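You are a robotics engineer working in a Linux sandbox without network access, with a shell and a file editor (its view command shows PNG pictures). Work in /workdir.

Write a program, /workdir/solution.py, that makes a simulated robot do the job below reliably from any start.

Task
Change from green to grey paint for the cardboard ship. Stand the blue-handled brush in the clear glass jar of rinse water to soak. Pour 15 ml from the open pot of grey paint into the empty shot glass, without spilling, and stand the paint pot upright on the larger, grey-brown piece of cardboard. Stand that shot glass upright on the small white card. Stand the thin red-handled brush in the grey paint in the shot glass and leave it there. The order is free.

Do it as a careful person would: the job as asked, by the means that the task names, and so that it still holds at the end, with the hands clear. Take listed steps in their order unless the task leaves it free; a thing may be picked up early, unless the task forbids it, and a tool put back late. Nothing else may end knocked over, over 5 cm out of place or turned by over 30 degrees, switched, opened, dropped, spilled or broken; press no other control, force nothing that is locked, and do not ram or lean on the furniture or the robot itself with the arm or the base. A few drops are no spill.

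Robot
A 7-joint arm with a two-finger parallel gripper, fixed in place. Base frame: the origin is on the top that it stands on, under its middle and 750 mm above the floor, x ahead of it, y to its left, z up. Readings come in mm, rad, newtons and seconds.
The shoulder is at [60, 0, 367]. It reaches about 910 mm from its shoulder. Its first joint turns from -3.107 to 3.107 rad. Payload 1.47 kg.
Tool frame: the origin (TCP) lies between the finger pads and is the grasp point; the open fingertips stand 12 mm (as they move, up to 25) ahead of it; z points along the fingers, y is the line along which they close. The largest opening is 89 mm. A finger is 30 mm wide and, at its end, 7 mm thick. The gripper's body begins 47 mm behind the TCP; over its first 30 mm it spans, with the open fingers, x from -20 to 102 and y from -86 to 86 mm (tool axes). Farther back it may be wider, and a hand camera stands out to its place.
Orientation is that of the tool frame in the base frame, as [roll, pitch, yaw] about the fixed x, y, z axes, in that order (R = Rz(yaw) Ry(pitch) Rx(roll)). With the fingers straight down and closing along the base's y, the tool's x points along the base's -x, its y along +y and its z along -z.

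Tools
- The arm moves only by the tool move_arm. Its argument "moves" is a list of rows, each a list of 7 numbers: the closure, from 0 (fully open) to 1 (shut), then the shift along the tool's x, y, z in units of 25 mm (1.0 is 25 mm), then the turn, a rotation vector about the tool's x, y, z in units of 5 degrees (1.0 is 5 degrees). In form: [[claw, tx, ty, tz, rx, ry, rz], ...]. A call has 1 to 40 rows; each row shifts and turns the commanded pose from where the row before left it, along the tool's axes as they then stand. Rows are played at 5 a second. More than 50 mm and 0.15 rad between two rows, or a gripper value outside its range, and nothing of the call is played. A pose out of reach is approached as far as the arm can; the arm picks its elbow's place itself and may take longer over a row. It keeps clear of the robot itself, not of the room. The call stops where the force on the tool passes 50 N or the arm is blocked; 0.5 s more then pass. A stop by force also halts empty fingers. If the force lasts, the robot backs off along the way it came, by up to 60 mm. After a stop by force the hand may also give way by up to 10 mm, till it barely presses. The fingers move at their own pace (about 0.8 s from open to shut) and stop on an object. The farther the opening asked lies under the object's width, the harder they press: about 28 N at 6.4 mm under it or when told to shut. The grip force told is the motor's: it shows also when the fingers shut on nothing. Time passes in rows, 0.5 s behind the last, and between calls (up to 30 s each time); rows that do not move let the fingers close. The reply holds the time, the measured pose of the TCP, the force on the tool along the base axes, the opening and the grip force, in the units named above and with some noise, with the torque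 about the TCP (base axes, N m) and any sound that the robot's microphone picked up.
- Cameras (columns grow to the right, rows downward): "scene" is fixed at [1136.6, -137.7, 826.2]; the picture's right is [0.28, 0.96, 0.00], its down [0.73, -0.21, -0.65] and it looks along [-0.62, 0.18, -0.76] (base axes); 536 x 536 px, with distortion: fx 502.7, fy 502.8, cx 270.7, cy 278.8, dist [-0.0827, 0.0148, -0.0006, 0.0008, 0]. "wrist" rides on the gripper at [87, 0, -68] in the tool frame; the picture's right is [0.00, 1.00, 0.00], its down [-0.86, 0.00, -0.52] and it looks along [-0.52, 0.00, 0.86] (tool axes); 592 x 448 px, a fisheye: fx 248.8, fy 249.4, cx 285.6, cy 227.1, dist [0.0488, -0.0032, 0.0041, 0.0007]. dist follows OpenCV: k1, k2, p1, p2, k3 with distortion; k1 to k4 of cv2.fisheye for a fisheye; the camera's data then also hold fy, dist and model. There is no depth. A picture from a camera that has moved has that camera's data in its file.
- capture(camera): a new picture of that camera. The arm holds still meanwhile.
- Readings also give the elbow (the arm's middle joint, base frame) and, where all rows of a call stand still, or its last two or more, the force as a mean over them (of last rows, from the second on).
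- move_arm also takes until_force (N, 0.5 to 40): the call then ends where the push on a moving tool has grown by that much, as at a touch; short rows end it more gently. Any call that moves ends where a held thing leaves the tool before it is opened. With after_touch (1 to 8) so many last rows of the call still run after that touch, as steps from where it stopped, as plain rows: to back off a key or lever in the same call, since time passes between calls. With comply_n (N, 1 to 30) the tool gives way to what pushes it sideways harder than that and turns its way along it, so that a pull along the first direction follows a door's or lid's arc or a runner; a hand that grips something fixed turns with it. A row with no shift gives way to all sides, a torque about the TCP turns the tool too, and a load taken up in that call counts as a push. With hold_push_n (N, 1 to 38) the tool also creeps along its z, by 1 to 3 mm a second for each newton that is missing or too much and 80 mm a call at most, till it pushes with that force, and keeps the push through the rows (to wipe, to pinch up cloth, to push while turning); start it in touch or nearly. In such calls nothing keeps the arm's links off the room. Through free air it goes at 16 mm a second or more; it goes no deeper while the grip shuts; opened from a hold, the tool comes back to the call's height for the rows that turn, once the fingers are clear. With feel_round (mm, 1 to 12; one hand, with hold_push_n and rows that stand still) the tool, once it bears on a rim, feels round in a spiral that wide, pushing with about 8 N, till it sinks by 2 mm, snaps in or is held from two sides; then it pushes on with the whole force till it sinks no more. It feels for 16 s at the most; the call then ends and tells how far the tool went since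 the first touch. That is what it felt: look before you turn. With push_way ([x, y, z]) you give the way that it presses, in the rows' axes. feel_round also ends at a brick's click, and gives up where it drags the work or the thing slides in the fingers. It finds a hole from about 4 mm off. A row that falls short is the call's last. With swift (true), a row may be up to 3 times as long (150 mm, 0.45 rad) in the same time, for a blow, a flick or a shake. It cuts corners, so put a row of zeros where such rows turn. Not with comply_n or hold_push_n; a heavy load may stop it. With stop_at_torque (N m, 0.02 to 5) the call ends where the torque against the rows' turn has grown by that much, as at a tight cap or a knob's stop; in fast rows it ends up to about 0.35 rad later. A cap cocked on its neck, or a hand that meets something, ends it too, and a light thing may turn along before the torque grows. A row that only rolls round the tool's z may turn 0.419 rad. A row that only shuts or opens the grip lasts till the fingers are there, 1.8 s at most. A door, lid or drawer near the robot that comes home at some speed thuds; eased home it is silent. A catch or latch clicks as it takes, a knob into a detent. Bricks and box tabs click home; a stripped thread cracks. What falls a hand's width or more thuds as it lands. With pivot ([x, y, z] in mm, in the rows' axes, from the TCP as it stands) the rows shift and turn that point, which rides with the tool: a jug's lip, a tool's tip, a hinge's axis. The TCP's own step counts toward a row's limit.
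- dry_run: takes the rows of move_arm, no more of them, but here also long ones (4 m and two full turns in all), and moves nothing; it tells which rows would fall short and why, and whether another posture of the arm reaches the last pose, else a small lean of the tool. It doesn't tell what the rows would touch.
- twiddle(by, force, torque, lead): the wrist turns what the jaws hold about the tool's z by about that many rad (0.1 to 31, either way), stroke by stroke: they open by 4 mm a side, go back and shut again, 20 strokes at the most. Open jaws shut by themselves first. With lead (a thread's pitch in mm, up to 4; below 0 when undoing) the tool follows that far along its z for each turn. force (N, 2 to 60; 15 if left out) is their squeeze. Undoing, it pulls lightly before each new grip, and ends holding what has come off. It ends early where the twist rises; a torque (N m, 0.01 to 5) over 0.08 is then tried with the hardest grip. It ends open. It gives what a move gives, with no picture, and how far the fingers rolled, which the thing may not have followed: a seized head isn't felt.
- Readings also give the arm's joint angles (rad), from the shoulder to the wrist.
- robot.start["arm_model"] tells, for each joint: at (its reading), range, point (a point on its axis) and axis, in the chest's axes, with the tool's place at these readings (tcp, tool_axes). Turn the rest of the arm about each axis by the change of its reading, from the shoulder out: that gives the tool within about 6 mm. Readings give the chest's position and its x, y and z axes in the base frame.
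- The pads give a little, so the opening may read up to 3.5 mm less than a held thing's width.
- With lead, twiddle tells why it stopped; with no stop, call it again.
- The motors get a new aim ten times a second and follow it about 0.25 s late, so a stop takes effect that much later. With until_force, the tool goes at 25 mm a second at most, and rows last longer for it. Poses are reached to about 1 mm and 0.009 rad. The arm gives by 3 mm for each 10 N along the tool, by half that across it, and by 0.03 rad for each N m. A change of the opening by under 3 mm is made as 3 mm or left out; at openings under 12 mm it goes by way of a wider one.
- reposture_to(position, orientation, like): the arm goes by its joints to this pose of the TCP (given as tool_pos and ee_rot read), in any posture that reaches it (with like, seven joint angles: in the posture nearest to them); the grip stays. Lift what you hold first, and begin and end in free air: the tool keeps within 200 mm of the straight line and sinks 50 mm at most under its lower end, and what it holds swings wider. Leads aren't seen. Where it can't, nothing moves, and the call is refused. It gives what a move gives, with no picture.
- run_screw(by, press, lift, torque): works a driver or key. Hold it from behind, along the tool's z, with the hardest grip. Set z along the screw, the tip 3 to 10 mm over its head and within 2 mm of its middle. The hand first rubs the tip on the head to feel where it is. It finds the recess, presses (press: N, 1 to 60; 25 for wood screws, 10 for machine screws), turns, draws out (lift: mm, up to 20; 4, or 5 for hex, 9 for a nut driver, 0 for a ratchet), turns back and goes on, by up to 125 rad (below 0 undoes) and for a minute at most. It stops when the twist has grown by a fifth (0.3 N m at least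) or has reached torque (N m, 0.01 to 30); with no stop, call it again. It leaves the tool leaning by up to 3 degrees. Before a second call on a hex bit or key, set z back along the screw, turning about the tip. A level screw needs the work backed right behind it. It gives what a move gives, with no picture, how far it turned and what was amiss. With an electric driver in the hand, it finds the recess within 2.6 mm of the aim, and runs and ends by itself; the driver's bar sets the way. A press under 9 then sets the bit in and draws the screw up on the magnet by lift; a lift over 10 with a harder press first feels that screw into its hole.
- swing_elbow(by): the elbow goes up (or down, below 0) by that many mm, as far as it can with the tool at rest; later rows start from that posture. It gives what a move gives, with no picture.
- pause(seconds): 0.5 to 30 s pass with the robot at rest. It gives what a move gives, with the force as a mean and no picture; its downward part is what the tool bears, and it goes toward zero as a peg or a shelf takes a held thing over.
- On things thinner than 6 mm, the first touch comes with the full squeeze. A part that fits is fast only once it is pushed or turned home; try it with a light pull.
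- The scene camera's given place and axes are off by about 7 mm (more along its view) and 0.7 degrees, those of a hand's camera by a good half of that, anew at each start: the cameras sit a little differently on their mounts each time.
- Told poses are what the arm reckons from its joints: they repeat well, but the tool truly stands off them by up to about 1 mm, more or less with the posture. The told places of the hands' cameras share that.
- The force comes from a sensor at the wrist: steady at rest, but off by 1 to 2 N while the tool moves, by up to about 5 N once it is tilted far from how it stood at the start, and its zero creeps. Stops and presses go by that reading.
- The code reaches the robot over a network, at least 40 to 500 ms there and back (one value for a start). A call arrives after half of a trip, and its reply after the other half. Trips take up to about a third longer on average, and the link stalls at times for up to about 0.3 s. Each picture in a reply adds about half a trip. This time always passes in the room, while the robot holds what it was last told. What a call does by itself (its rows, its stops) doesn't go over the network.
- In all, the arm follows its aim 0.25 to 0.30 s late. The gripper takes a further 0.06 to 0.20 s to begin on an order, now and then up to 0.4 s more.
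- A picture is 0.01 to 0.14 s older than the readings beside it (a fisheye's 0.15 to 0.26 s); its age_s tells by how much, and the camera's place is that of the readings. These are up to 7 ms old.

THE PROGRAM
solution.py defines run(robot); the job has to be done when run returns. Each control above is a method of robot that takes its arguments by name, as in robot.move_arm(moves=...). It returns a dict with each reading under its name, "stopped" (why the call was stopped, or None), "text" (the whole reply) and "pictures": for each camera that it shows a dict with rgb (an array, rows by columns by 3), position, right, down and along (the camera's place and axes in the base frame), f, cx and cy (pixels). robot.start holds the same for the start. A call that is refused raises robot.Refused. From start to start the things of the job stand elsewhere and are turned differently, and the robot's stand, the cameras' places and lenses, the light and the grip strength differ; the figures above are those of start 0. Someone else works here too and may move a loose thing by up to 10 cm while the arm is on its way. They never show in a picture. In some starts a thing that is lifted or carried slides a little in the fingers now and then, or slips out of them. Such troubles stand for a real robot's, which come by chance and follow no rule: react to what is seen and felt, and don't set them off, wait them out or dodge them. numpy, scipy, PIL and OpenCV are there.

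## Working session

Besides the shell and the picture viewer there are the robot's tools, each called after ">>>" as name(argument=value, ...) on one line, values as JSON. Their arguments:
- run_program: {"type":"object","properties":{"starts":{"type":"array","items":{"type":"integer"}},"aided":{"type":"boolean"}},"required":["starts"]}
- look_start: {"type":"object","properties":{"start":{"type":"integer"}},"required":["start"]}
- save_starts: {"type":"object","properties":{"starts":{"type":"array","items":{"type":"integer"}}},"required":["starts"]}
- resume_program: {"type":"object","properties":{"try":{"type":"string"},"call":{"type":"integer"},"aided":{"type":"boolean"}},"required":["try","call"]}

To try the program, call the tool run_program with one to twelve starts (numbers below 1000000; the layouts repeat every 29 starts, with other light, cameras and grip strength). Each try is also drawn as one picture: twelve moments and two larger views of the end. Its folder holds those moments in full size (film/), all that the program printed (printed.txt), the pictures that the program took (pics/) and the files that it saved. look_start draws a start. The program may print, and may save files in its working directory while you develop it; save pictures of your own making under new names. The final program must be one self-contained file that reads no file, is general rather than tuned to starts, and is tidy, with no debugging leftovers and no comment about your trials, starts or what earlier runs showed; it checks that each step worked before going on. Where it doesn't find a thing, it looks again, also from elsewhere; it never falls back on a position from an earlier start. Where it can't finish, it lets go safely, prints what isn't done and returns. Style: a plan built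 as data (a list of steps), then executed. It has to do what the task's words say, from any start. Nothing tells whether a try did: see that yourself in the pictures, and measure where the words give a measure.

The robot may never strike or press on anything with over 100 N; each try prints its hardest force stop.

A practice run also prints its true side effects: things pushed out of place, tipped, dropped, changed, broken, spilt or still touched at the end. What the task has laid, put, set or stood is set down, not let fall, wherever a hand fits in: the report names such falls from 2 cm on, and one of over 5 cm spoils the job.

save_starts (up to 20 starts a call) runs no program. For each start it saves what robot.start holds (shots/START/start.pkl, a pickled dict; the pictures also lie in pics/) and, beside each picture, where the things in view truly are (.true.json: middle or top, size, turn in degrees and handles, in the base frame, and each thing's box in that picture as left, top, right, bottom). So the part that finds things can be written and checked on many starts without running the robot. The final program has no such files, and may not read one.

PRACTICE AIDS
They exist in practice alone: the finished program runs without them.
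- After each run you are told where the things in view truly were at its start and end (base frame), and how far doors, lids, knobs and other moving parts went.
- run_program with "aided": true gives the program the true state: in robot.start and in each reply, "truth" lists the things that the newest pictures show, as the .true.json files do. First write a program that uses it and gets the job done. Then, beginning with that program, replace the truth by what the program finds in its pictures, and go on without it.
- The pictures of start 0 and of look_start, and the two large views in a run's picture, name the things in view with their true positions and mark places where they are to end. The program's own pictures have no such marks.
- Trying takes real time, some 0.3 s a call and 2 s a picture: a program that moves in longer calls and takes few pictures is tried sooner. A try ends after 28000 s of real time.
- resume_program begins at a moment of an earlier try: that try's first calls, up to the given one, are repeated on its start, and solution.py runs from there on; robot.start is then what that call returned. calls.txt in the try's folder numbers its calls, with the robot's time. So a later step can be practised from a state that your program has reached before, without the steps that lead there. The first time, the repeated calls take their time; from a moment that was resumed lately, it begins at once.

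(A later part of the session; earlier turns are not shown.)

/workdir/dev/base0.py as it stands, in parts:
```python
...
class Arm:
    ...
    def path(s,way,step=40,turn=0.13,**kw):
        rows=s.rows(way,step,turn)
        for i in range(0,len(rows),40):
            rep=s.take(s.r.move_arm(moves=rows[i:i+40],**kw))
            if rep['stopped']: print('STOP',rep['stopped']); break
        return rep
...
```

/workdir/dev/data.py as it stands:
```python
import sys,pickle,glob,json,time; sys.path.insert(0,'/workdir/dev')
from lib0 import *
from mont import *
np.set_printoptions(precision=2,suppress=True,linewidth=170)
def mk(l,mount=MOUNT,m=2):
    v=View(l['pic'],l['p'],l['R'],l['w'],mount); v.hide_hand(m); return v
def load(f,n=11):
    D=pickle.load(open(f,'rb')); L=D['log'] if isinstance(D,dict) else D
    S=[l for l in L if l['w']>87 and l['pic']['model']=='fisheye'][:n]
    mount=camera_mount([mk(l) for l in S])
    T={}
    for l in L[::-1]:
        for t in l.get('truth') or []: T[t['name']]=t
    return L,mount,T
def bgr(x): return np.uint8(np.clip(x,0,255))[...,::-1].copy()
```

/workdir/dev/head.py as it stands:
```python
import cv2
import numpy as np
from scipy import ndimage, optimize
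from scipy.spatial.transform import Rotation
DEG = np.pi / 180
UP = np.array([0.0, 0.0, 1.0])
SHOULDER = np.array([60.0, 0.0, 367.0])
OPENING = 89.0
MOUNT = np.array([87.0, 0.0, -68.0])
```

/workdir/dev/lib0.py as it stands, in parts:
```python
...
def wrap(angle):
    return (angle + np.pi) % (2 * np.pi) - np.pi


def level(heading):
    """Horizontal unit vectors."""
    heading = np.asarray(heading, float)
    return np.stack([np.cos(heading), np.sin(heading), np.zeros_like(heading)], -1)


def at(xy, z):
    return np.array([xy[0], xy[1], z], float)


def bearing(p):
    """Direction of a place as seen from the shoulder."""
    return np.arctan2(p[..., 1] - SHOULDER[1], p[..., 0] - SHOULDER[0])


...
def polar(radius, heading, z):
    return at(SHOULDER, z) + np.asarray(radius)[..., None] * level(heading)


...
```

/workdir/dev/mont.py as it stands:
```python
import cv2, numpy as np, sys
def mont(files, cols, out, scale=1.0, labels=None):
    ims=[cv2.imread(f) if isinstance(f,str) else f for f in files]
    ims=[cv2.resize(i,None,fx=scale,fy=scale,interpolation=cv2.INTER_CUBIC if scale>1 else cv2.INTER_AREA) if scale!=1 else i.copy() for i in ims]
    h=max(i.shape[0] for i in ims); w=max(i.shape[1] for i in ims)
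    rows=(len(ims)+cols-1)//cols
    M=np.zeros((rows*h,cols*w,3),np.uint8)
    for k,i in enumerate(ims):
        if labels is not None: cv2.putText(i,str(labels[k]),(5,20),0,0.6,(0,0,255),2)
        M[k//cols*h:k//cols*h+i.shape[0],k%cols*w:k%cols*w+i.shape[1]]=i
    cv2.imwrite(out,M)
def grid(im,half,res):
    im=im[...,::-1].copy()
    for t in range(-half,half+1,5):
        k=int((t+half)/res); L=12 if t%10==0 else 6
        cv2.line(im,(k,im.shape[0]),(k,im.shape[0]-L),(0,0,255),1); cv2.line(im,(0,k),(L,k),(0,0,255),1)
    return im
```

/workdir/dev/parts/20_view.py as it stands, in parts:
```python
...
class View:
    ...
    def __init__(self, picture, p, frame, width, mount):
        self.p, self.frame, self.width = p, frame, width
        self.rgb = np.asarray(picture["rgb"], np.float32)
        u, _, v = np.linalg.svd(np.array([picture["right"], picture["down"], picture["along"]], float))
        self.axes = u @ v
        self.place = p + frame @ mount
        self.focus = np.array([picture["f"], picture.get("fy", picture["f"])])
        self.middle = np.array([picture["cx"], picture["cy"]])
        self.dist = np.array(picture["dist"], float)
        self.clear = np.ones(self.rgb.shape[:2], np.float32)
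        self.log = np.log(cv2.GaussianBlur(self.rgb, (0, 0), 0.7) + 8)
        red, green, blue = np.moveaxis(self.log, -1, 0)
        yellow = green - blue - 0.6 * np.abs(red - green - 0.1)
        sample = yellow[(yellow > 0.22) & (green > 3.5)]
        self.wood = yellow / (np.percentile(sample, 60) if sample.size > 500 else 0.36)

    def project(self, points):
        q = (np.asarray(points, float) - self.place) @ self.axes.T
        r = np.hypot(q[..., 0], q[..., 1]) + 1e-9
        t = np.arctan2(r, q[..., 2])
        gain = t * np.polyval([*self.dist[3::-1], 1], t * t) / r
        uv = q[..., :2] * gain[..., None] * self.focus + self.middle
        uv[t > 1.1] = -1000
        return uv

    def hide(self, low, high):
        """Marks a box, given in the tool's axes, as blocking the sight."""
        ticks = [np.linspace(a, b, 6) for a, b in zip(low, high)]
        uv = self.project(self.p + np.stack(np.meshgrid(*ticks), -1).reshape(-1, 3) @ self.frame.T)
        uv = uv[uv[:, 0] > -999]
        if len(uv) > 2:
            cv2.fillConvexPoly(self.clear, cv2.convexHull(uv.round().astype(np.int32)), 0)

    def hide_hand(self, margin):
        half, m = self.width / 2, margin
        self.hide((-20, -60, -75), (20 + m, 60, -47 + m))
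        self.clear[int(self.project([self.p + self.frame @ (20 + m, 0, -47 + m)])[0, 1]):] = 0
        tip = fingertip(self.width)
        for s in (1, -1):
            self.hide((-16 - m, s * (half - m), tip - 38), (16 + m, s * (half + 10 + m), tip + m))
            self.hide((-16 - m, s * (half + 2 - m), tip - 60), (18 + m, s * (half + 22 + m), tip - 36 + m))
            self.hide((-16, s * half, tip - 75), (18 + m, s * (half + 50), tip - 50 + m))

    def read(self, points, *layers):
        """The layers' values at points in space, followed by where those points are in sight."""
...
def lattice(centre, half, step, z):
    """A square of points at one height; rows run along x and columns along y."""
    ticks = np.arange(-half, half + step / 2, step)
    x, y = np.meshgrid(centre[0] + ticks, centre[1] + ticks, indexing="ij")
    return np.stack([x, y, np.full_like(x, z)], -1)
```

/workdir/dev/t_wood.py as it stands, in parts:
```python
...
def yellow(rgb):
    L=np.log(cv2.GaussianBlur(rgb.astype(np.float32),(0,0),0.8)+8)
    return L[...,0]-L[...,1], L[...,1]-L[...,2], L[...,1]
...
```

View /workdir/view/a.png

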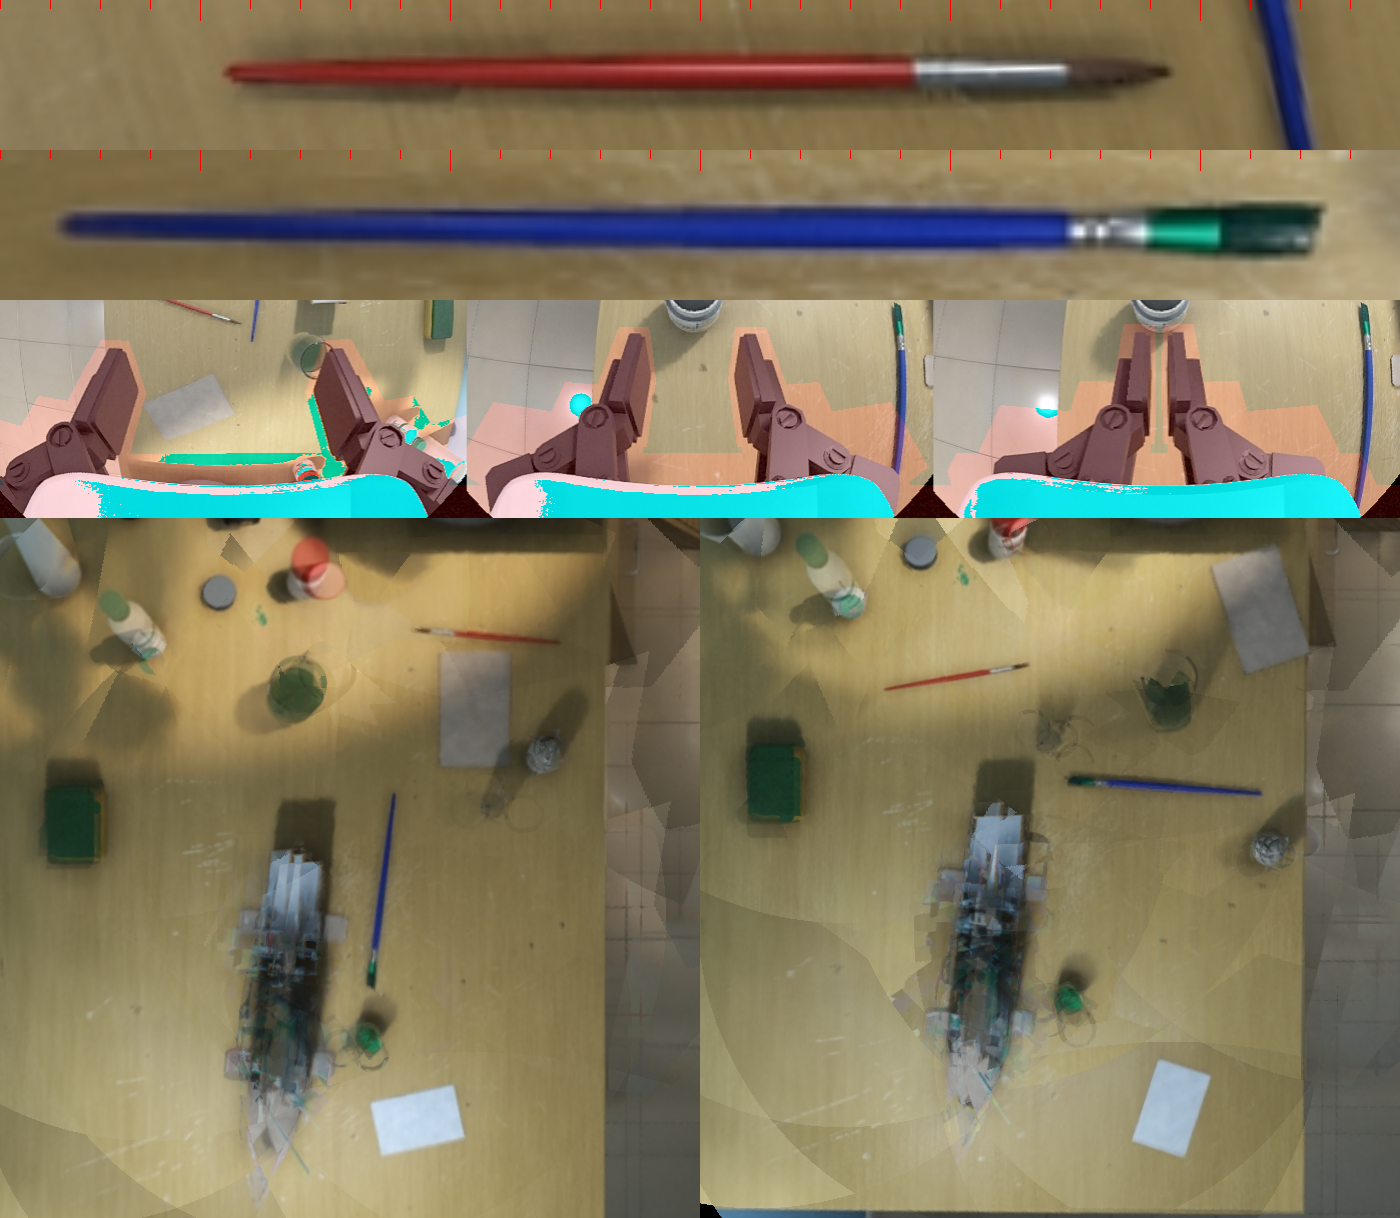

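```bash
cd /workdir; python3 - <<'E'
s=open('dev/parts/20_view.py').read()
s=s.replace('''        self.hide((-20, -60, -75), (20 + m, 60, -47 + m))
        self.clear[int(self.project([self.p + self.frame @ (20 + m, 0, -47 + m)])[0, 1]):] = 0
''','''        self.clear[int(self.project([self.p + self.frame @ (20, 0, -50 + m)])[0, 1]):] = 0
''')
s=s.replace("(18 + m, s * (half + 50), tip - 50 + m))","(18 + m, s * (half + 45), tip - 56 + m))")
open('dev/parts/20_view.py','w').write(s)
E
cat dev/head.py dev/parts/10* dev/parts/2* > dev/lib0.py
python3 - <<'E'
import sys; sys.path.insert(0,'dev')
from data import *
L,mount,T=load('runs/003_start0/log.pkl',30)
for tag,name,z,r0 in (('at','grey paint pot',50,18),('pot top','grey paint pot',50,18),('glass top','empty shot glass',50,20),('at','empty shot glass',50,20),('jar','rinse jar',85,27)):
    v=mk([l for l in L if l['tag']==tag][0],mount); c=at(T[name]['centre'],z)
    r=r0+np.arange(-5,5.1,.5); a=np.arange(72)*5*DEG; sg=1 if 'pot' in name else -1
    def prof(c): return v.read(c+r[:,None,None]*level(a),v.rgb)[0].mean(2)
    best=max(((dx,dy) for dx in np.arange(-3,3,.1) for dy in np.arange(-3,3,.1)),key=lambda d:(sg*prof(c+[*d,0]).mean(1)).max())
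    print(tag,name,np.array(best),np.round(v.place-c),'\n  ',dict(zip(r.tolist(),prof(c+[*best,0]).mean(1).astype(int).tolist())))
E
```

```text
at grey paint pot [ 1.7 -1.3] [ 6. -1. 89.] 
   {13.0: 34, 13.5: 32, 14.0: 30, 14.5: 34, 15.0: 59, 15.5: 77, 16.0: 80, 16.5: 79, 17.0: 104, 17.5: 160, 18.0: 187, 18.5: 113, 19.0: 67, 19.5: 69, 20.0: 70, 20.5: 71, 21.0: 72, 21.5: 74, 22.0: 75, 22.5: 77, 23.0: 78}
pot top grey paint pot [ 1.5 -1.3] [ 26.  -1. 169.] 
   {13.0: 32, 13.5: 32, 14.0: 34, 14.5: 40, 15.0: 46, 15.5: 48, 16.0: 51, 16.5: 67, 17.0: 106, 17.5: 153, 18.0: 165, 18.5: 130, 19.0: 90, 19.5: 77, 20.0: 77, 20.5: 81, 21.0: 86, 21.5: 90, 22.0: 89, 22.5: 85, 23.0: 84}
glass top empty shot glass [ 0.6 -1.4] [ 27.   0. 169.] 
   {15.0: 104, 15.5: 106, 16.0: 107, 16.5: 108, 17.0: 108, 17.5: 101, 18.0: 78, 18.5: 49, 19.0: 32, 19.5: 45, 20.0: 82, 20.5: 103, 21.0: 99, 21.5: 103, 22.0: 115, 22.5: 120, 23.0: 120, 23.5: 120, 24.0: 121, 24.5: 122, 25.0: 122}
at empty shot glass [ 0.1 -1.7] [-93.  -9.  89.] 
   {15.0: 133, 15.5: 135, 16.0: 138, 16.5: 141, 17.0: 140, 17.5: 139, 18.0: 120, 18.5: 90, 19.0: 82, 19.5: 78, 20.0: 63, 20.5: 54, 21.0: 85, 21.5: 124, 22.0: 135, 22.5: 133, 23.0: 133, 23.5: 132, 24.0: 133, 24.5: 133, 25.0: 132}
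jar rinse jar [ 0.2 -0.6] [-20.  -0. 214.] 
   {22.0: 45, 22.5: 50, 23.0: 55, 23.5: 60, 24.0: 63, 24.5: 64, 25.0: 65, 25.5: 65, 26.0: 58, 26.5: 42, 27.0: 25, 27.5: 18, 28.0: 26, 28.5: 41, 29.0: 61, 29.5: 76, 30.0: 83, 30.5: 84, 31.0: 84, 31.5: 84, 32.0: 84}
```

```bash
cd /workdir; cat > dev/parts/05_things.py <<'E'
# ---------------------------------------------------------------- the things of the job (mm)

@dataclass(frozen=True)
class Vessel:
    name: str
    radius: float       # widest outer radius
    top: float          # height of the rim
    rim: float          # radius of the line that the rim shows in a picture
    mouth: float        # inner radius at the rim
    floor: float        # height of the inner floor
    floor_radius: float


@dataclass(frozen=True)
class Sheet:
    name: str
    length: float
    width: float
    top: float


@dataclass(frozen=True)
class Brush:
    name: str
    length: float
    head: float         # bristles and ferrule
    radius: float
    channel: int        # the colour of the handle: 0 red, 2 blue


POT = Vessel("grey paint pot", 22.0, 50.0, 17.8, 17.0, 2.0, 20.0)
GLASS = Vessel("shot glass", 21.3, 50.0, 19.3, 18.0, 8.0, 14.0)
JAR = Vessel("rinse jar", 32.0, 85.0, 27.5, 26.0, 4.0, 27.0)
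CARDBOARD = Sheet("cardboard", 150.0, 90.0, 3.0)
CARD = Sheet("white card", 110.0, 70.0, 2.0)
RED = Brush("red brush", 188.0, 51.0, 3.0, 0)
BLUE = Brush("blue brush", 253.0, 51.0, 4.0, 2)
THINGS = (POT, GLASS, JAR, CARD, CARDBOARD, RED, BLUE)


@dataclass
class Sighting:
    centre: np.ndarray  # on the desk
    heading: float      # of a sheet's long side, or towards a brush's bristles
    score: float


E
cat > dev/parts/30_find.py <<'E'
# ---------------------------------------------------------------- finding things

def disc(radius):
    size = 2 * max(1, int(round(radius))) + 1
    return cv2.getStructuringElement(cv2.MORPH_ELLIPSE, (size, size))


def ring_kernel(radius, step):
    ticks = step * np.arange(-int(radius / step) - 2, int(radius / step) + 3)
    kernel = np.maximum(0, 1 - np.abs(np.hypot(ticks[:, None], ticks) - radius) / step)
    return (kernel / kernel.sum()).astype(np.float32)


def smear(image, kernel):
    return cv2.filter2D(np.asarray(image, np.float32), -1, kernel, borderType=cv2.BORDER_CONSTANT)


def ramp(value, low, high):
    return np.clip((value - low) / (high - low), 0, 1)


def fuse(views, grid, evidence, reach=480):
    """The mean over the views of evidence(view, grid) -> (values, seen); near views count more."""
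    total, weights = np.zeros((2,) + grid.shape[:2], np.float32)
    for view in views:
        distance = np.linalg.norm(grid[..., :2] - view.place[:2], axis=-1)
        near = distance < reach
        if near.sum() < 100:
            continue
        box = ndimage.find_objects(near.astype(np.int8))[0]
        values, seen = evidence(view, grid[box])
        weight = seen * np.maximum(1 - distance[box] / reach, 0)
        total[box] += weight * values
        weights[box] += weight
    return total / np.maximum(weights, 0.08), weights > 0.03


def vessel_evidence(thing, step):
    """Scores places by a thin rim of the vessel's size, bright for the pot and dark for glass, and by what is under it."""
    def evidence(view, grid):
        shade, seen = view.read(grid + thing.top * UP, view.log[..., 1].copy())
        hat = cv2.MORPH_TOPHAT if thing is POT else cv2.MORPH_BLACKHAT
        line = ramp(cv2.morphologyEx(shade, hat, disc(4.5 / step)), 0.03, 0.22) * seen
        on, inside, outside = (ring_kernel(thing.rim + d, step) for d in (0, -6, 7))
        shown = smear(seen, on)
        rim = smear(line, on) / np.maximum(shown, 0.5) - 0.5 * (smear(line, inside) + smear(line, outside))
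        rim = cv2.dilate(rim, disc(1))
        green, wood, _ = view.read(grid + 0.4 * thing.top * UP, view.green, view.wood)
        core = disc(0.45 * thing.radius / step) / disc(0.45 * thing.radius / step).sum()
        if thing is POT:
            body = smear(ramp(wood, 0.6, 0.3) * ramp(green, 0.2, 0.08), core) ** 2
        elif thing is GLASS:
            body = smear(ramp(green, 0.3, 0.15), core) ** 2
        else:
            body = smear(ramp(green, -0.08, 0.06), core)
        return np.maximum(rim, 0) * body, shown > 0.55
    return evidence


def centre_rim(thing, view, centre):
    """The rim's centre from one near picture, to a fraction of a millimetre."""
    sign = 1 if thing is POT else -1
    around = level(np.arange(0, 360, 6) * DEG)
    shade = view.rgb.mean(2)
    shade = np.log(shade + 25)
    for step, count in ((0.7, 6), (0.15, 5)):
        centres = lattice(centre, step * count, step, thing.top).reshape(-1, 1, 3)
        (on, seen), (inner, _), (outer, clear) = (view.read(centres + (thing.rim + d) * around, shade)
                                                  for d in (0, -2.2, 2.4))
        line = np.minimum(sign * (on - inner), sign * (on - outer) + 0.1)
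        centre = centres[np.argmax((np.clip(line, 0, 0.7) * (seen & clear)).mean(1)), 0]
    return at(centre, 0)


def find_vessel(thing, views, centre, half, step):
    grid = lattice(centre, half, step, 0)
    score, _ = fuse(views, grid, vessel_evidence(thing, step))
    best = np.unravel_index(np.argmax(score), score.shape)
    return Sighting(grid[best], 0.0, float(score[best]))


def box_kernel(length, width, heading, step):
    reach = int(np.hypot(length, width) / 2 / step) + 1
    ticks = step * np.arange(-reach, reach + 1)
    along = ticks[:, None] * np.cos(heading) + ticks * np.sin(heading)
    across = ticks * np.cos(heading) - ticks[:, None] * np.sin(heading)
    return np.maximum(np.abs(along) - length / 2, np.abs(across) - width / 2)


def find_sheet(thing, views, centre, half, step):
    """A rectangle of the sheet's size that is plain and not wood, with wood around it."""
    step = max(step, 3.0)
    grid = lattice(centre, half + thing.length / 2, step, thing.top)

    def woody(view, points):
        wood, seen = view.read(points, view.wood)
        return ramp(wood, 0.15, 0.6), seen

    def papery(view, points):
        log, wood, seen = view.read(points, view.log, view.wood)
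        rough = cv2.morphologyEx(log[..., 1], cv2.MORPH_GRADIENT, disc(1))
        pale = log[..., 1] - np.log(view.wood_shade + 8)
        tone = ramp(pale, -0.05, 0.15) if thing is CARD else ramp(pale, 0.45, 0.25) * ramp(pale, -1.3, -0.9)
        return ramp(wood, 0.6, 0.3) * ramp(rough, 0.22, 0.1) * tone, seen

    (wood, seen), (paper, _) = fuse(views, grid, woody), fuse(views, grid, papery)
    best = Sighting(at(centre, 0), 0.0, -1.0)
    for heading in np.arange(0, 180, 5) * DEG:
        outside = box_kernel(thing.length + 24, thing.width + 24, heading, step) + 12
        parts = [part / part.sum() for part in (outside < -4, (outside > -9) & (outside < 0), (outside > 0) & (outside < 9))]
        filled = smear(paper, parts[0]) / np.maximum(smear(seen, parts[0]), 0.7)
        border = (smear(wood, parts[2]) / np.maximum(smear(seen, parts[2]), 0.6)
                  - smear(wood, parts[1]) / np.maximum(smear(seen, parts[1]), 0.6))
        score = filled * border
        peak = np.unravel_index(np.argmax(score), score.shape)
        if score[peak] > best.score:
            best = Sighting(at(grid[peak], 0), heading, float(score[peak]))
    return best


def handle_colour(thing, view):
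    """1 where a picture has the colour of the brush's handle."""
    log = view.log
    return ramp(log[..., thing.channel] - np.maximum(log[..., 1], log[..., 2 - thing.channel]), 0.25, 0.6)


def find_brush(thing, views, centre, half, step):
    """A thin line of the handle's colour and length, with the head at one end and nothing at the other."""
    grid = lattice(centre, half + thing.length / 2, step, thing.radius)
    colour, seen = fuse(views, grid, lambda view, points: view.read(points, handle_colour(thing, view)))

    def darker(view, points):
        log, wood, sight = view.read(points, view.log, view.wood)
        dark = cv2.morphologyEx(log[..., 1], cv2.MORPH_BLACKHAT, disc(9 / step))
        plain = cv2.morphologyEx(wood, cv2.MORPH_BLACKHAT, disc(9 / step))
        return np.maximum(ramp(dark, 0.15, 0.45), ramp(plain, 0.15, 0.5)), sight

    head, _ = fuse(views, grid, darker)

    def sample(layer, points):
        return ndimage.map_coordinates(layer, np.moveaxis((points - grid[0, 0])[..., :2] / step, -1, 0), order=1)

    thin = colour - cv2.morphologyEx(colour, cv2.MORPH_OPEN, disc(9 / step))
    labels, _ = ndimage.label(thin > 0.3, np.ones((3, 3)))
    best = Sighting(at(centre, 0), 0.0, 0.0)
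    for label in np.flatnonzero(np.bincount(labels.ravel()) * step ** 2 > 100)[1:]:
        points = grid[labels == label]
        for _ in range(3):
            middle = points.mean(0)
            axis = np.linalg.svd(points - middle, full_matrices=False)[2][0]
            offsets = grid - middle
            beside = np.abs(offsets @ np.cross(UP, axis)) < thing.radius + 3
            points = grid[beside & (thin > 0.3) & (np.abs(offsets @ axis) < thing.length - thing.head)]
        for way in (axis, -axis):
            along = np.arange(-thing.length - 20, thing.length + 20, 1.0)
            line = middle + along[:, None] * way
            handle, length = int(thing.length - thing.head), int(thing.length)
            on = sample(seen.astype(np.float32), line)
            tint, mark = sample(thin, line), sample(head, line) * (1 - sample(colour, line))
            fit = (np.correlate((2 * tint - 0.8) * on, np.r_[-np.ones(10), np.ones(handle), -np.ones(length - handle + 10)])
                   + np.correlate(2 * mark * on, np.r_[-np.ones(10), np.zeros(handle), np.ones(length - handle), -np.ones(10)]))
            first = int(np.argmax(fit))
            score = fit[first] / (1.2 * handle + 2.8 * thing.head + 16)
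            if score > best.score and tint[first + 10:first + 10 + handle].mean() > 0.35:
                best = Sighting(at(line[first + 10] + (thing.length - 1) / 2 * way, 0), np.arctan2(way[1], way[0]), score)
    return best


def find(thing, views, centre, half, step):
    finder = {Vessel: find_vessel, Sheet: find_sheet, Brush: find_brush}[type(thing)]
    return finder(thing, views, centre, half, step)


E
sed -i '1i from dataclasses import dataclass\n' dev/head.py
python3 - <<'E'
s=open('/workdir/dev/parts/20_view.py').read()
a=s.index("        sample = yellow["); b=s.index("    def project")
s=s[:a]+'''        plain = (yellow > 0.22) & (green > 3.5)
        self.wood = yellow / (np.percentile(yellow[plain], 60) if plain.sum() > 500 else 0.36)
        self.wood_shade = np.median(self.rgb[plain, 1]) if plain.sum() > 500 else 130.0
        self.green = green - np.maximum(red, blue)

'''+s[b:]
open('/workdir/dev/parts/20_view.py','w').write(s)
E
cat > dev/mklib.sh <<'E'
cd /workdir; cat dev/head.py dev/parts/*.py > dev/lib0.py
E
cat >> dev/data.py <<'E'
NAME={POT:'grey paint pot',GLASS:'empty shot glass',JAR:'rinse jar',CARD:'white name card',CARDBOARD:'cardboard test panel',RED:'round paint brush',BLUE:'flat paint brush'}
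def err(th,s,t):
    e=np.linalg.norm(s.centre[:2]-t['centre'][:2]); a=0
    if isinstance(th,Brush): a=wrap(s.heading-t['yaw']*DEG)/DEG
    if isinstance(th,Sheet): a=wrap(2*(s.heading-t['yaw']*DEG))/2/DEG
    return e,a
E
cat > dev/t_find.py <<'E'
from data import *
for f in sorted(sum([glob.glob(g) for g in sys.argv[1:]],[])):
    L,mount,T=load(f); V=[mk(l,mount) for l in L[:11]]; o=''; t0=time.time()
    b=np.mean([bearing(v.p) for v in V[5:]])
    for th in THINGS:
        s=find(th,V,polar(430,b,0),560,2.0); e,a=err(th,s,T[NAME[th]]); o+=f' {th.name[:5]} {s.score:.2f} {e:4.1f} {a:3.0f}{"!!" if e>8 or abs(a)>8 else "  "}|'
    print(f[5:16],o,round(time.time()-t0,1))
E
sh dev/mklib.sh; python3 dev/t_find.py 'runs/008*/log.pkl'
```

```text
008_start1/  grey  0.44  2.4   0  | shot  0.71  0.7   0  | rinse 0.55  2.7   0  | white 0.54  1.7   0  | cardb 0.75  3.5   1  | red b 0.64  2.3   0  | blue  0.70  2.0  -0  | 31.7
008_start11  grey  0.43  3.2   0  | shot  0.70  3.2   0  | rinse 0.61  4.0   0  | white 0.74  4.0   0  | cardb 0.54  4.5  -2  | red b 0.78  3.9   0  | blue  0.80  3.7   0  | 30.9
008_start12  grey  0.49  3.2   0  | shot  0.58  2.7   0  | rinse 0.74  2.3   0  | white 0.58  3.2  -2  | cardb 0.67  3.2   0  | red b 0.64  4.3   1  | blue  0.76  1.8  -0  | 31.0
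008_start18  grey  0.44  3.8   0  | shot  0.77  2.9   0  | rinse 0.80  4.4   0  | white 0.77  4.4  -2  | cardb 0.67  7.2  -1  | red b 0.54  4.4  -0  | blue  0.70  5.5  -0  | 30.7
008_start20  grey  0.50  2.9   0  | shot  0.71  3.0   0  | rinse 0.70  4.2   0  | white 0.58  0.9  -2  | cardb 0.71  1.2   2  | red b 0.81  2.2  -0  | blue  0.82  2.5  -0  | 30.4
008_start22  grey  0.43  2.2   0  | shot  0.56  2.2   0  | rinse 0.46  1.3   0  | white 0.61  1.3   0  | cardb 0.76  4.4   1  | red b 0.62  4.0  -0  | blue  0.63  1.0   0  | 31.4
008_start3/  grey  0.42  1.0   0  | shot  0.71  3.0   0  | rinse 0.59  2.0   0  | white 0.67  3.0   0  | cardb 0.54  4.1  -2  | red b 0.75  3.2  -0  | blue  0.80  1.9  -0  | 29.6
008_start9/  grey  0.54  2.5   0  | shot  0.60 590.8   0!!| rinse 0.83  0.6   0  | white 0.68  1.9  -1  | cardb 0.46  1.8   2  | red b 0.88  0.4  -0  | blue  0.81  1.6   0  | 30.2
```

```bash
cd /workdir; ls; ls dev dev/parts runs; wc -l dev/parts/*.py dev/*.py
```

```text
dev
pics
runs
shots
solution.py
start0
view
dev:
base0.py
cal.pkl
cam.py
data.py
deskdir.py
head.py
kin.py
lib0.py
mklib.sh
mont.py
parts
survey_run.py
t_cal.py
t_find.py
t_fing.py
t_wood.py

dev/parts:
05_things.py
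10_geometry.py
20_view.py
25_calib.py
30_find.py
40_arm.py

runs:
003_start0
004_start16
005_start16
006_start1
006_start8
007_start1
007_start8
008_start1
008_start11
008_start12
008_start18
008_start20
008_start22
008_start3
008_start9
   47 dev/parts/05_things.py
   59 dev/parts/10_geometry.py
   68 dev/parts/20_view.py
   23 dev/parts/25_calib.py
  173 dev/parts/30_find.py
  131 dev/parts/40_arm.py
   38 dev/base0.py
   33 dev/cam.py
   21 dev/data.py
   10 dev/deskdir.py
   11 dev/head.py
   30 dev/kin.py
  512 dev/lib0.py
   17 dev/mont.py
   19 dev/survey_run.py
   32 dev/t_cal.py
    7 dev/t_find.py
   10 dev/t_fing.py
   16 dev/t_wood.py
 1257 total
```

```bash
cd /workdir; cat dev/head.py dev/parts/05_things.py dev/parts/10_geometry.py dev/parts/20_view.py dev/parts/25_calib.py
```

```text
from dataclasses import dataclass

import cv2
import numpy as np
from scipy import ndimage, optimize
from scipy.spatial.transform import Rotation
DEG = np.pi / 180
UP = np.array([0.0, 0.0, 1.0])
SHOULDER = np.array([60.0, 0.0, 367.0])
OPENING = 89.0
MOUNT = np.array([87.0, 0.0, -68.0])
# ---------------------------------------------------------------- the things of the job (mm)

@dataclass(frozen=True)
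class Vessel:
    name: str
    radius: float       # widest outer radius
    top: float          # height of the rim
    rim: float          # radius of the line that the rim shows in a picture
    mouth: float        # inner radius at the rim
    floor: float        # height of the inner floor
    floor_radius: float


@dataclass(frozen=True)
class Sheet:
    name: str
    length: float
    width: float
    top: float


@dataclass(frozen=True)
class Brush:
    name: str
    length: float
    head: float         # bristles and ferrule
    radius: float
    channel: int        # the colour of the handle: 0 red, 2 blue


POT = Vessel("grey paint pot", 22.0, 50.0, 17.8, 17.0, 2.0, 20.0)
GLASS = Vessel("shot glass", 21.3, 50.0, 19.3, 18.0, 8.0, 14.0)
JAR = Vessel("rinse jar", 32.0, 85.0, 27.5, 26.0, 4.0, 27.0)
CARDBOARD = Sheet("cardboard", 150.0, 90.0, 3.0)
CARD = Sheet("white card", 110.0, 70.0, 2.0)
RED = Brush("red brush", 188.0, 51.0, 3.0, 0)
BLUE = Brush("blue brush", 253.0, 51.0, 4.0, 2)
THINGS = (POT, GLASS, JAR, CARD, CARDBOARD, RED, BLUE)


@dataclass
class Sighting:
    centre: np.ndarray  # on the desk
    heading: float      # of a sheet's long side, or towards a brush's bristles
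    score: float


# ---------------------------------------------------------------- geometry

def unit(v):
    return v / np.linalg.norm(v, axis=-1, keepdims=True)


def turn(vector):
    """Rotation matrices of rotation vectors."""
    vector = np.asarray(vector, float)
    return Rotation.from_rotvec(vector.reshape(-1, 3)).as_matrix().reshape(vector.shape + (3,))


def turn_between(a, b):
    """Rotation vectors, in base axes, that take the orientations a to b."""
    m = b @ np.swapaxes(a, -1, -2)
    return Rotation.from_matrix(m.reshape(-1, 3, 3)).as_rotvec().reshape(m.shape[:-1])


def wrap(angle):
    return (angle + np.pi) % (2 * np.pi) - np.pi


def level(heading):
    """Horizontal unit vectors."""
    heading = np.asarray(heading, float)
    return np.stack([np.cos(heading), np.sin(heading), np.zeros_like(heading)], -1)


def at(xy, z):
    return np.array([xy[0], xy[1], z], float)


def bearing(p):
    """Direction of a place as seen from the shoulder."""
    return np.arctan2(p[..., 1] - SHOULDER[1], p[..., 0] - SHOULDER[0])


def span(p):
    """Horizontal distance of a place from the shoulder."""
    return np.hypot(p[..., 0] - SHOULDER[0], p[..., 1] - SHOULDER[1])


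def polar(radius, heading, z):
    return at(SHOULDER, z) + np.asarray(radius)[..., None] * level(heading)


def facing(heading, pitch):
    """Tool orientation that points along heading, pitch below level, with the camera on top."""
    heading, pitch = np.broadcast_arrays(np.asarray(heading, float), np.asarray(pitch, float))
    s, c = np.sin(pitch)[..., None], np.cos(pitch)[..., None]
    x, z = s * level(heading) + c * UP, c * level(heading) - s * UP
    return np.stack([x, np.cross(z, x), z], -1)


def fingertip(width):
    """How far the fingertips stand ahead of the TCP."""
    return np.interp(width, [0, 22, 44, 67, OPENING], [25, 24.5, 22.5, 18.5, 12])


# ---------------------------------------------------------------- pictures

class View:
    """A picture together with the camera that took it."""

    def __init__(self, picture, p, frame, width, mount):
        self.p, self.frame, self.width = p, frame, width
        self.rgb = np.asarray(picture["rgb"], np.float32)
        u, _, v = np.linalg.svd(np.array([picture["right"], picture["down"], picture["along"]], float))
        self.axes = u @ v
        self.place = p + frame @ mount
        self.focus = np.array([picture["f"], picture.get("fy", picture["f"])])
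        self.middle = np.array([picture["cx"], picture["cy"]])
        self.dist = np.array(picture["dist"], float)
        self.clear = np.ones(self.rgb.shape[:2], np.float32)
        self.log = np.log(cv2.GaussianBlur(self.rgb, (0, 0), 0.7) + 8)
        red, green, blue = np.moveaxis(self.log, -1, 0)
        yellow = green - blue - 0.6 * np.abs(red - green - 0.1)
        plain = (yellow > 0.22) & (green > 3.5)
        self.wood = yellow / (np.percentile(yellow[plain], 60) if plain.sum() > 500 else 0.36)
        self.wood_shade = np.median(self.rgb[plain, 1]) if plain.sum() > 500 else 130.0
        self.green = green - np.maximum(red, blue)

    def project(self, points):
        q = (np.asarray(points, float) - self.place) @ self.axes.T
        r = np.hypot(q[..., 0], q[..., 1]) + 1e-9
        t = np.arctan2(r, q[..., 2])
        gain = t * np.polyval([*self.dist[3::-1], 1], t * t) / r
        uv = q[..., :2] * gain[..., None] * self.focus + self.middle
        uv[t > 1.1] = -1000
        return uv

    def hide(self, low, high):
        """Marks a box, given in the tool's axes, as blocking the sight."""
        ticks = [np.linspace(a, b, 6) for a, b in zip(low, high)]
        uv = self.project(self.p + np.stack(np.meshgrid(*ticks), -1).reshape(-1, 3) @ self.frame.T)
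        uv = uv[uv[:, 0] > -999]
        if len(uv) > 2:
            cv2.fillConvexPoly(self.clear, cv2.convexHull(uv.round().astype(np.int32)), 0)

    def hide_hand(self, margin):
        half, m = self.width / 2, margin
        self.clear[int(self.project([self.p + self.frame @ (20, 0, -50 + m)])[0, 1]):] = 0
        tip = fingertip(self.width)
        for s in (1, -1):
            self.hide((-16 - m, s * (half - m), tip - 38), (16 + m, s * (half + 10 + m), tip + m))
            self.hide((-16 - m, s * (half + 2 - m), tip - 60), (18 + m, s * (half + 22 + m), tip - 36 + m))
            self.hide((-16, s * half, tip - 75), (18 + m, s * (half + 45), tip - 56 + m))

    def read(self, points, *layers):
        """The layers' values at points in space, followed by where those points are in sight."""
        uv = self.project(points).astype(np.float32)
        shape, count = uv.shape[:-1], uv.size // 2
        flat = np.resize(uv, (-(-count // 1024), 1024, 2))
        values = []
        for layer in layers + (self.clear,):
            taken = cv2.remap(layer, flat, None, cv2.INTER_LINEAR)
            values.append(taken.reshape((-1,) + layer.shape[2:])[:count].reshape(shape + layer.shape[2:]))
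        return (*values[:-1], values[-1] > 0.99)


def lattice(centre, half, step, z):
    """A square of points at one height; rows run along x and columns along y."""
    ticks = np.arange(-half, half + step / 2, step)
    x, y = np.meshgrid(centre[0] + ticks, centre[1] + ticks, indexing="ij")
    return np.stack([x, y, np.full_like(x, z)], -1)


def camera_mount(views):
    """Where the camera truly sits in the tool frame, from the outline of the open fingers."""
    view = views[-1]
    bright = np.minimum(np.max([view.rgb.mean(2) for view in views], 0), np.float32(90))
    edge, outward, half = [], [], view.width / 2 + 0.7
    for s in (1, -1):
        for run_, normal in (([(x, s * half, 12) for x in np.linspace(-12, 11, 12)], (0, -0.7 * s, 0.7)),
                             ([(-15, s * half, z) for z in np.linspace(-16, 9, 12)], (-0.7, -0.7 * s, 0)),
                             ([(15, s * (half + y), 12) for y in np.linspace(3, 5.5, 8)], (0.7, 0, 0.7)),
                             ([(15, s * (half + 7), z) for z in np.linspace(1, 9, 6)], (0.7, 0.7 * s, 0))):
            edge += run_
            outward += [normal] * len(run_)
    edge, outward = view.p + np.array(edge) @ view.frame.T, np.array(outward) @ view.frame.T
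    best = np.zeros(3)
    for step, count, gap in ((1.5, 9, 1.5), (0.5, 4, 0.7), (0.15, 5, 0.4)):
        ticks = step * np.arange(-count, count + 1)
        shifts = best + np.stack(np.meshgrid(ticks, ticks, ticks), -1).reshape(-1, 3)
        seen = edge - (shifts @ view.axes)[:, None]
        contrast = view.read(seen + gap * outward, bright)[0] - view.read(seen - gap * outward, bright)[0]
        best = shifts[np.argmax(contrast.mean(1))]
    return (view.place + best @ view.axes - view.p) @ view.frame
```

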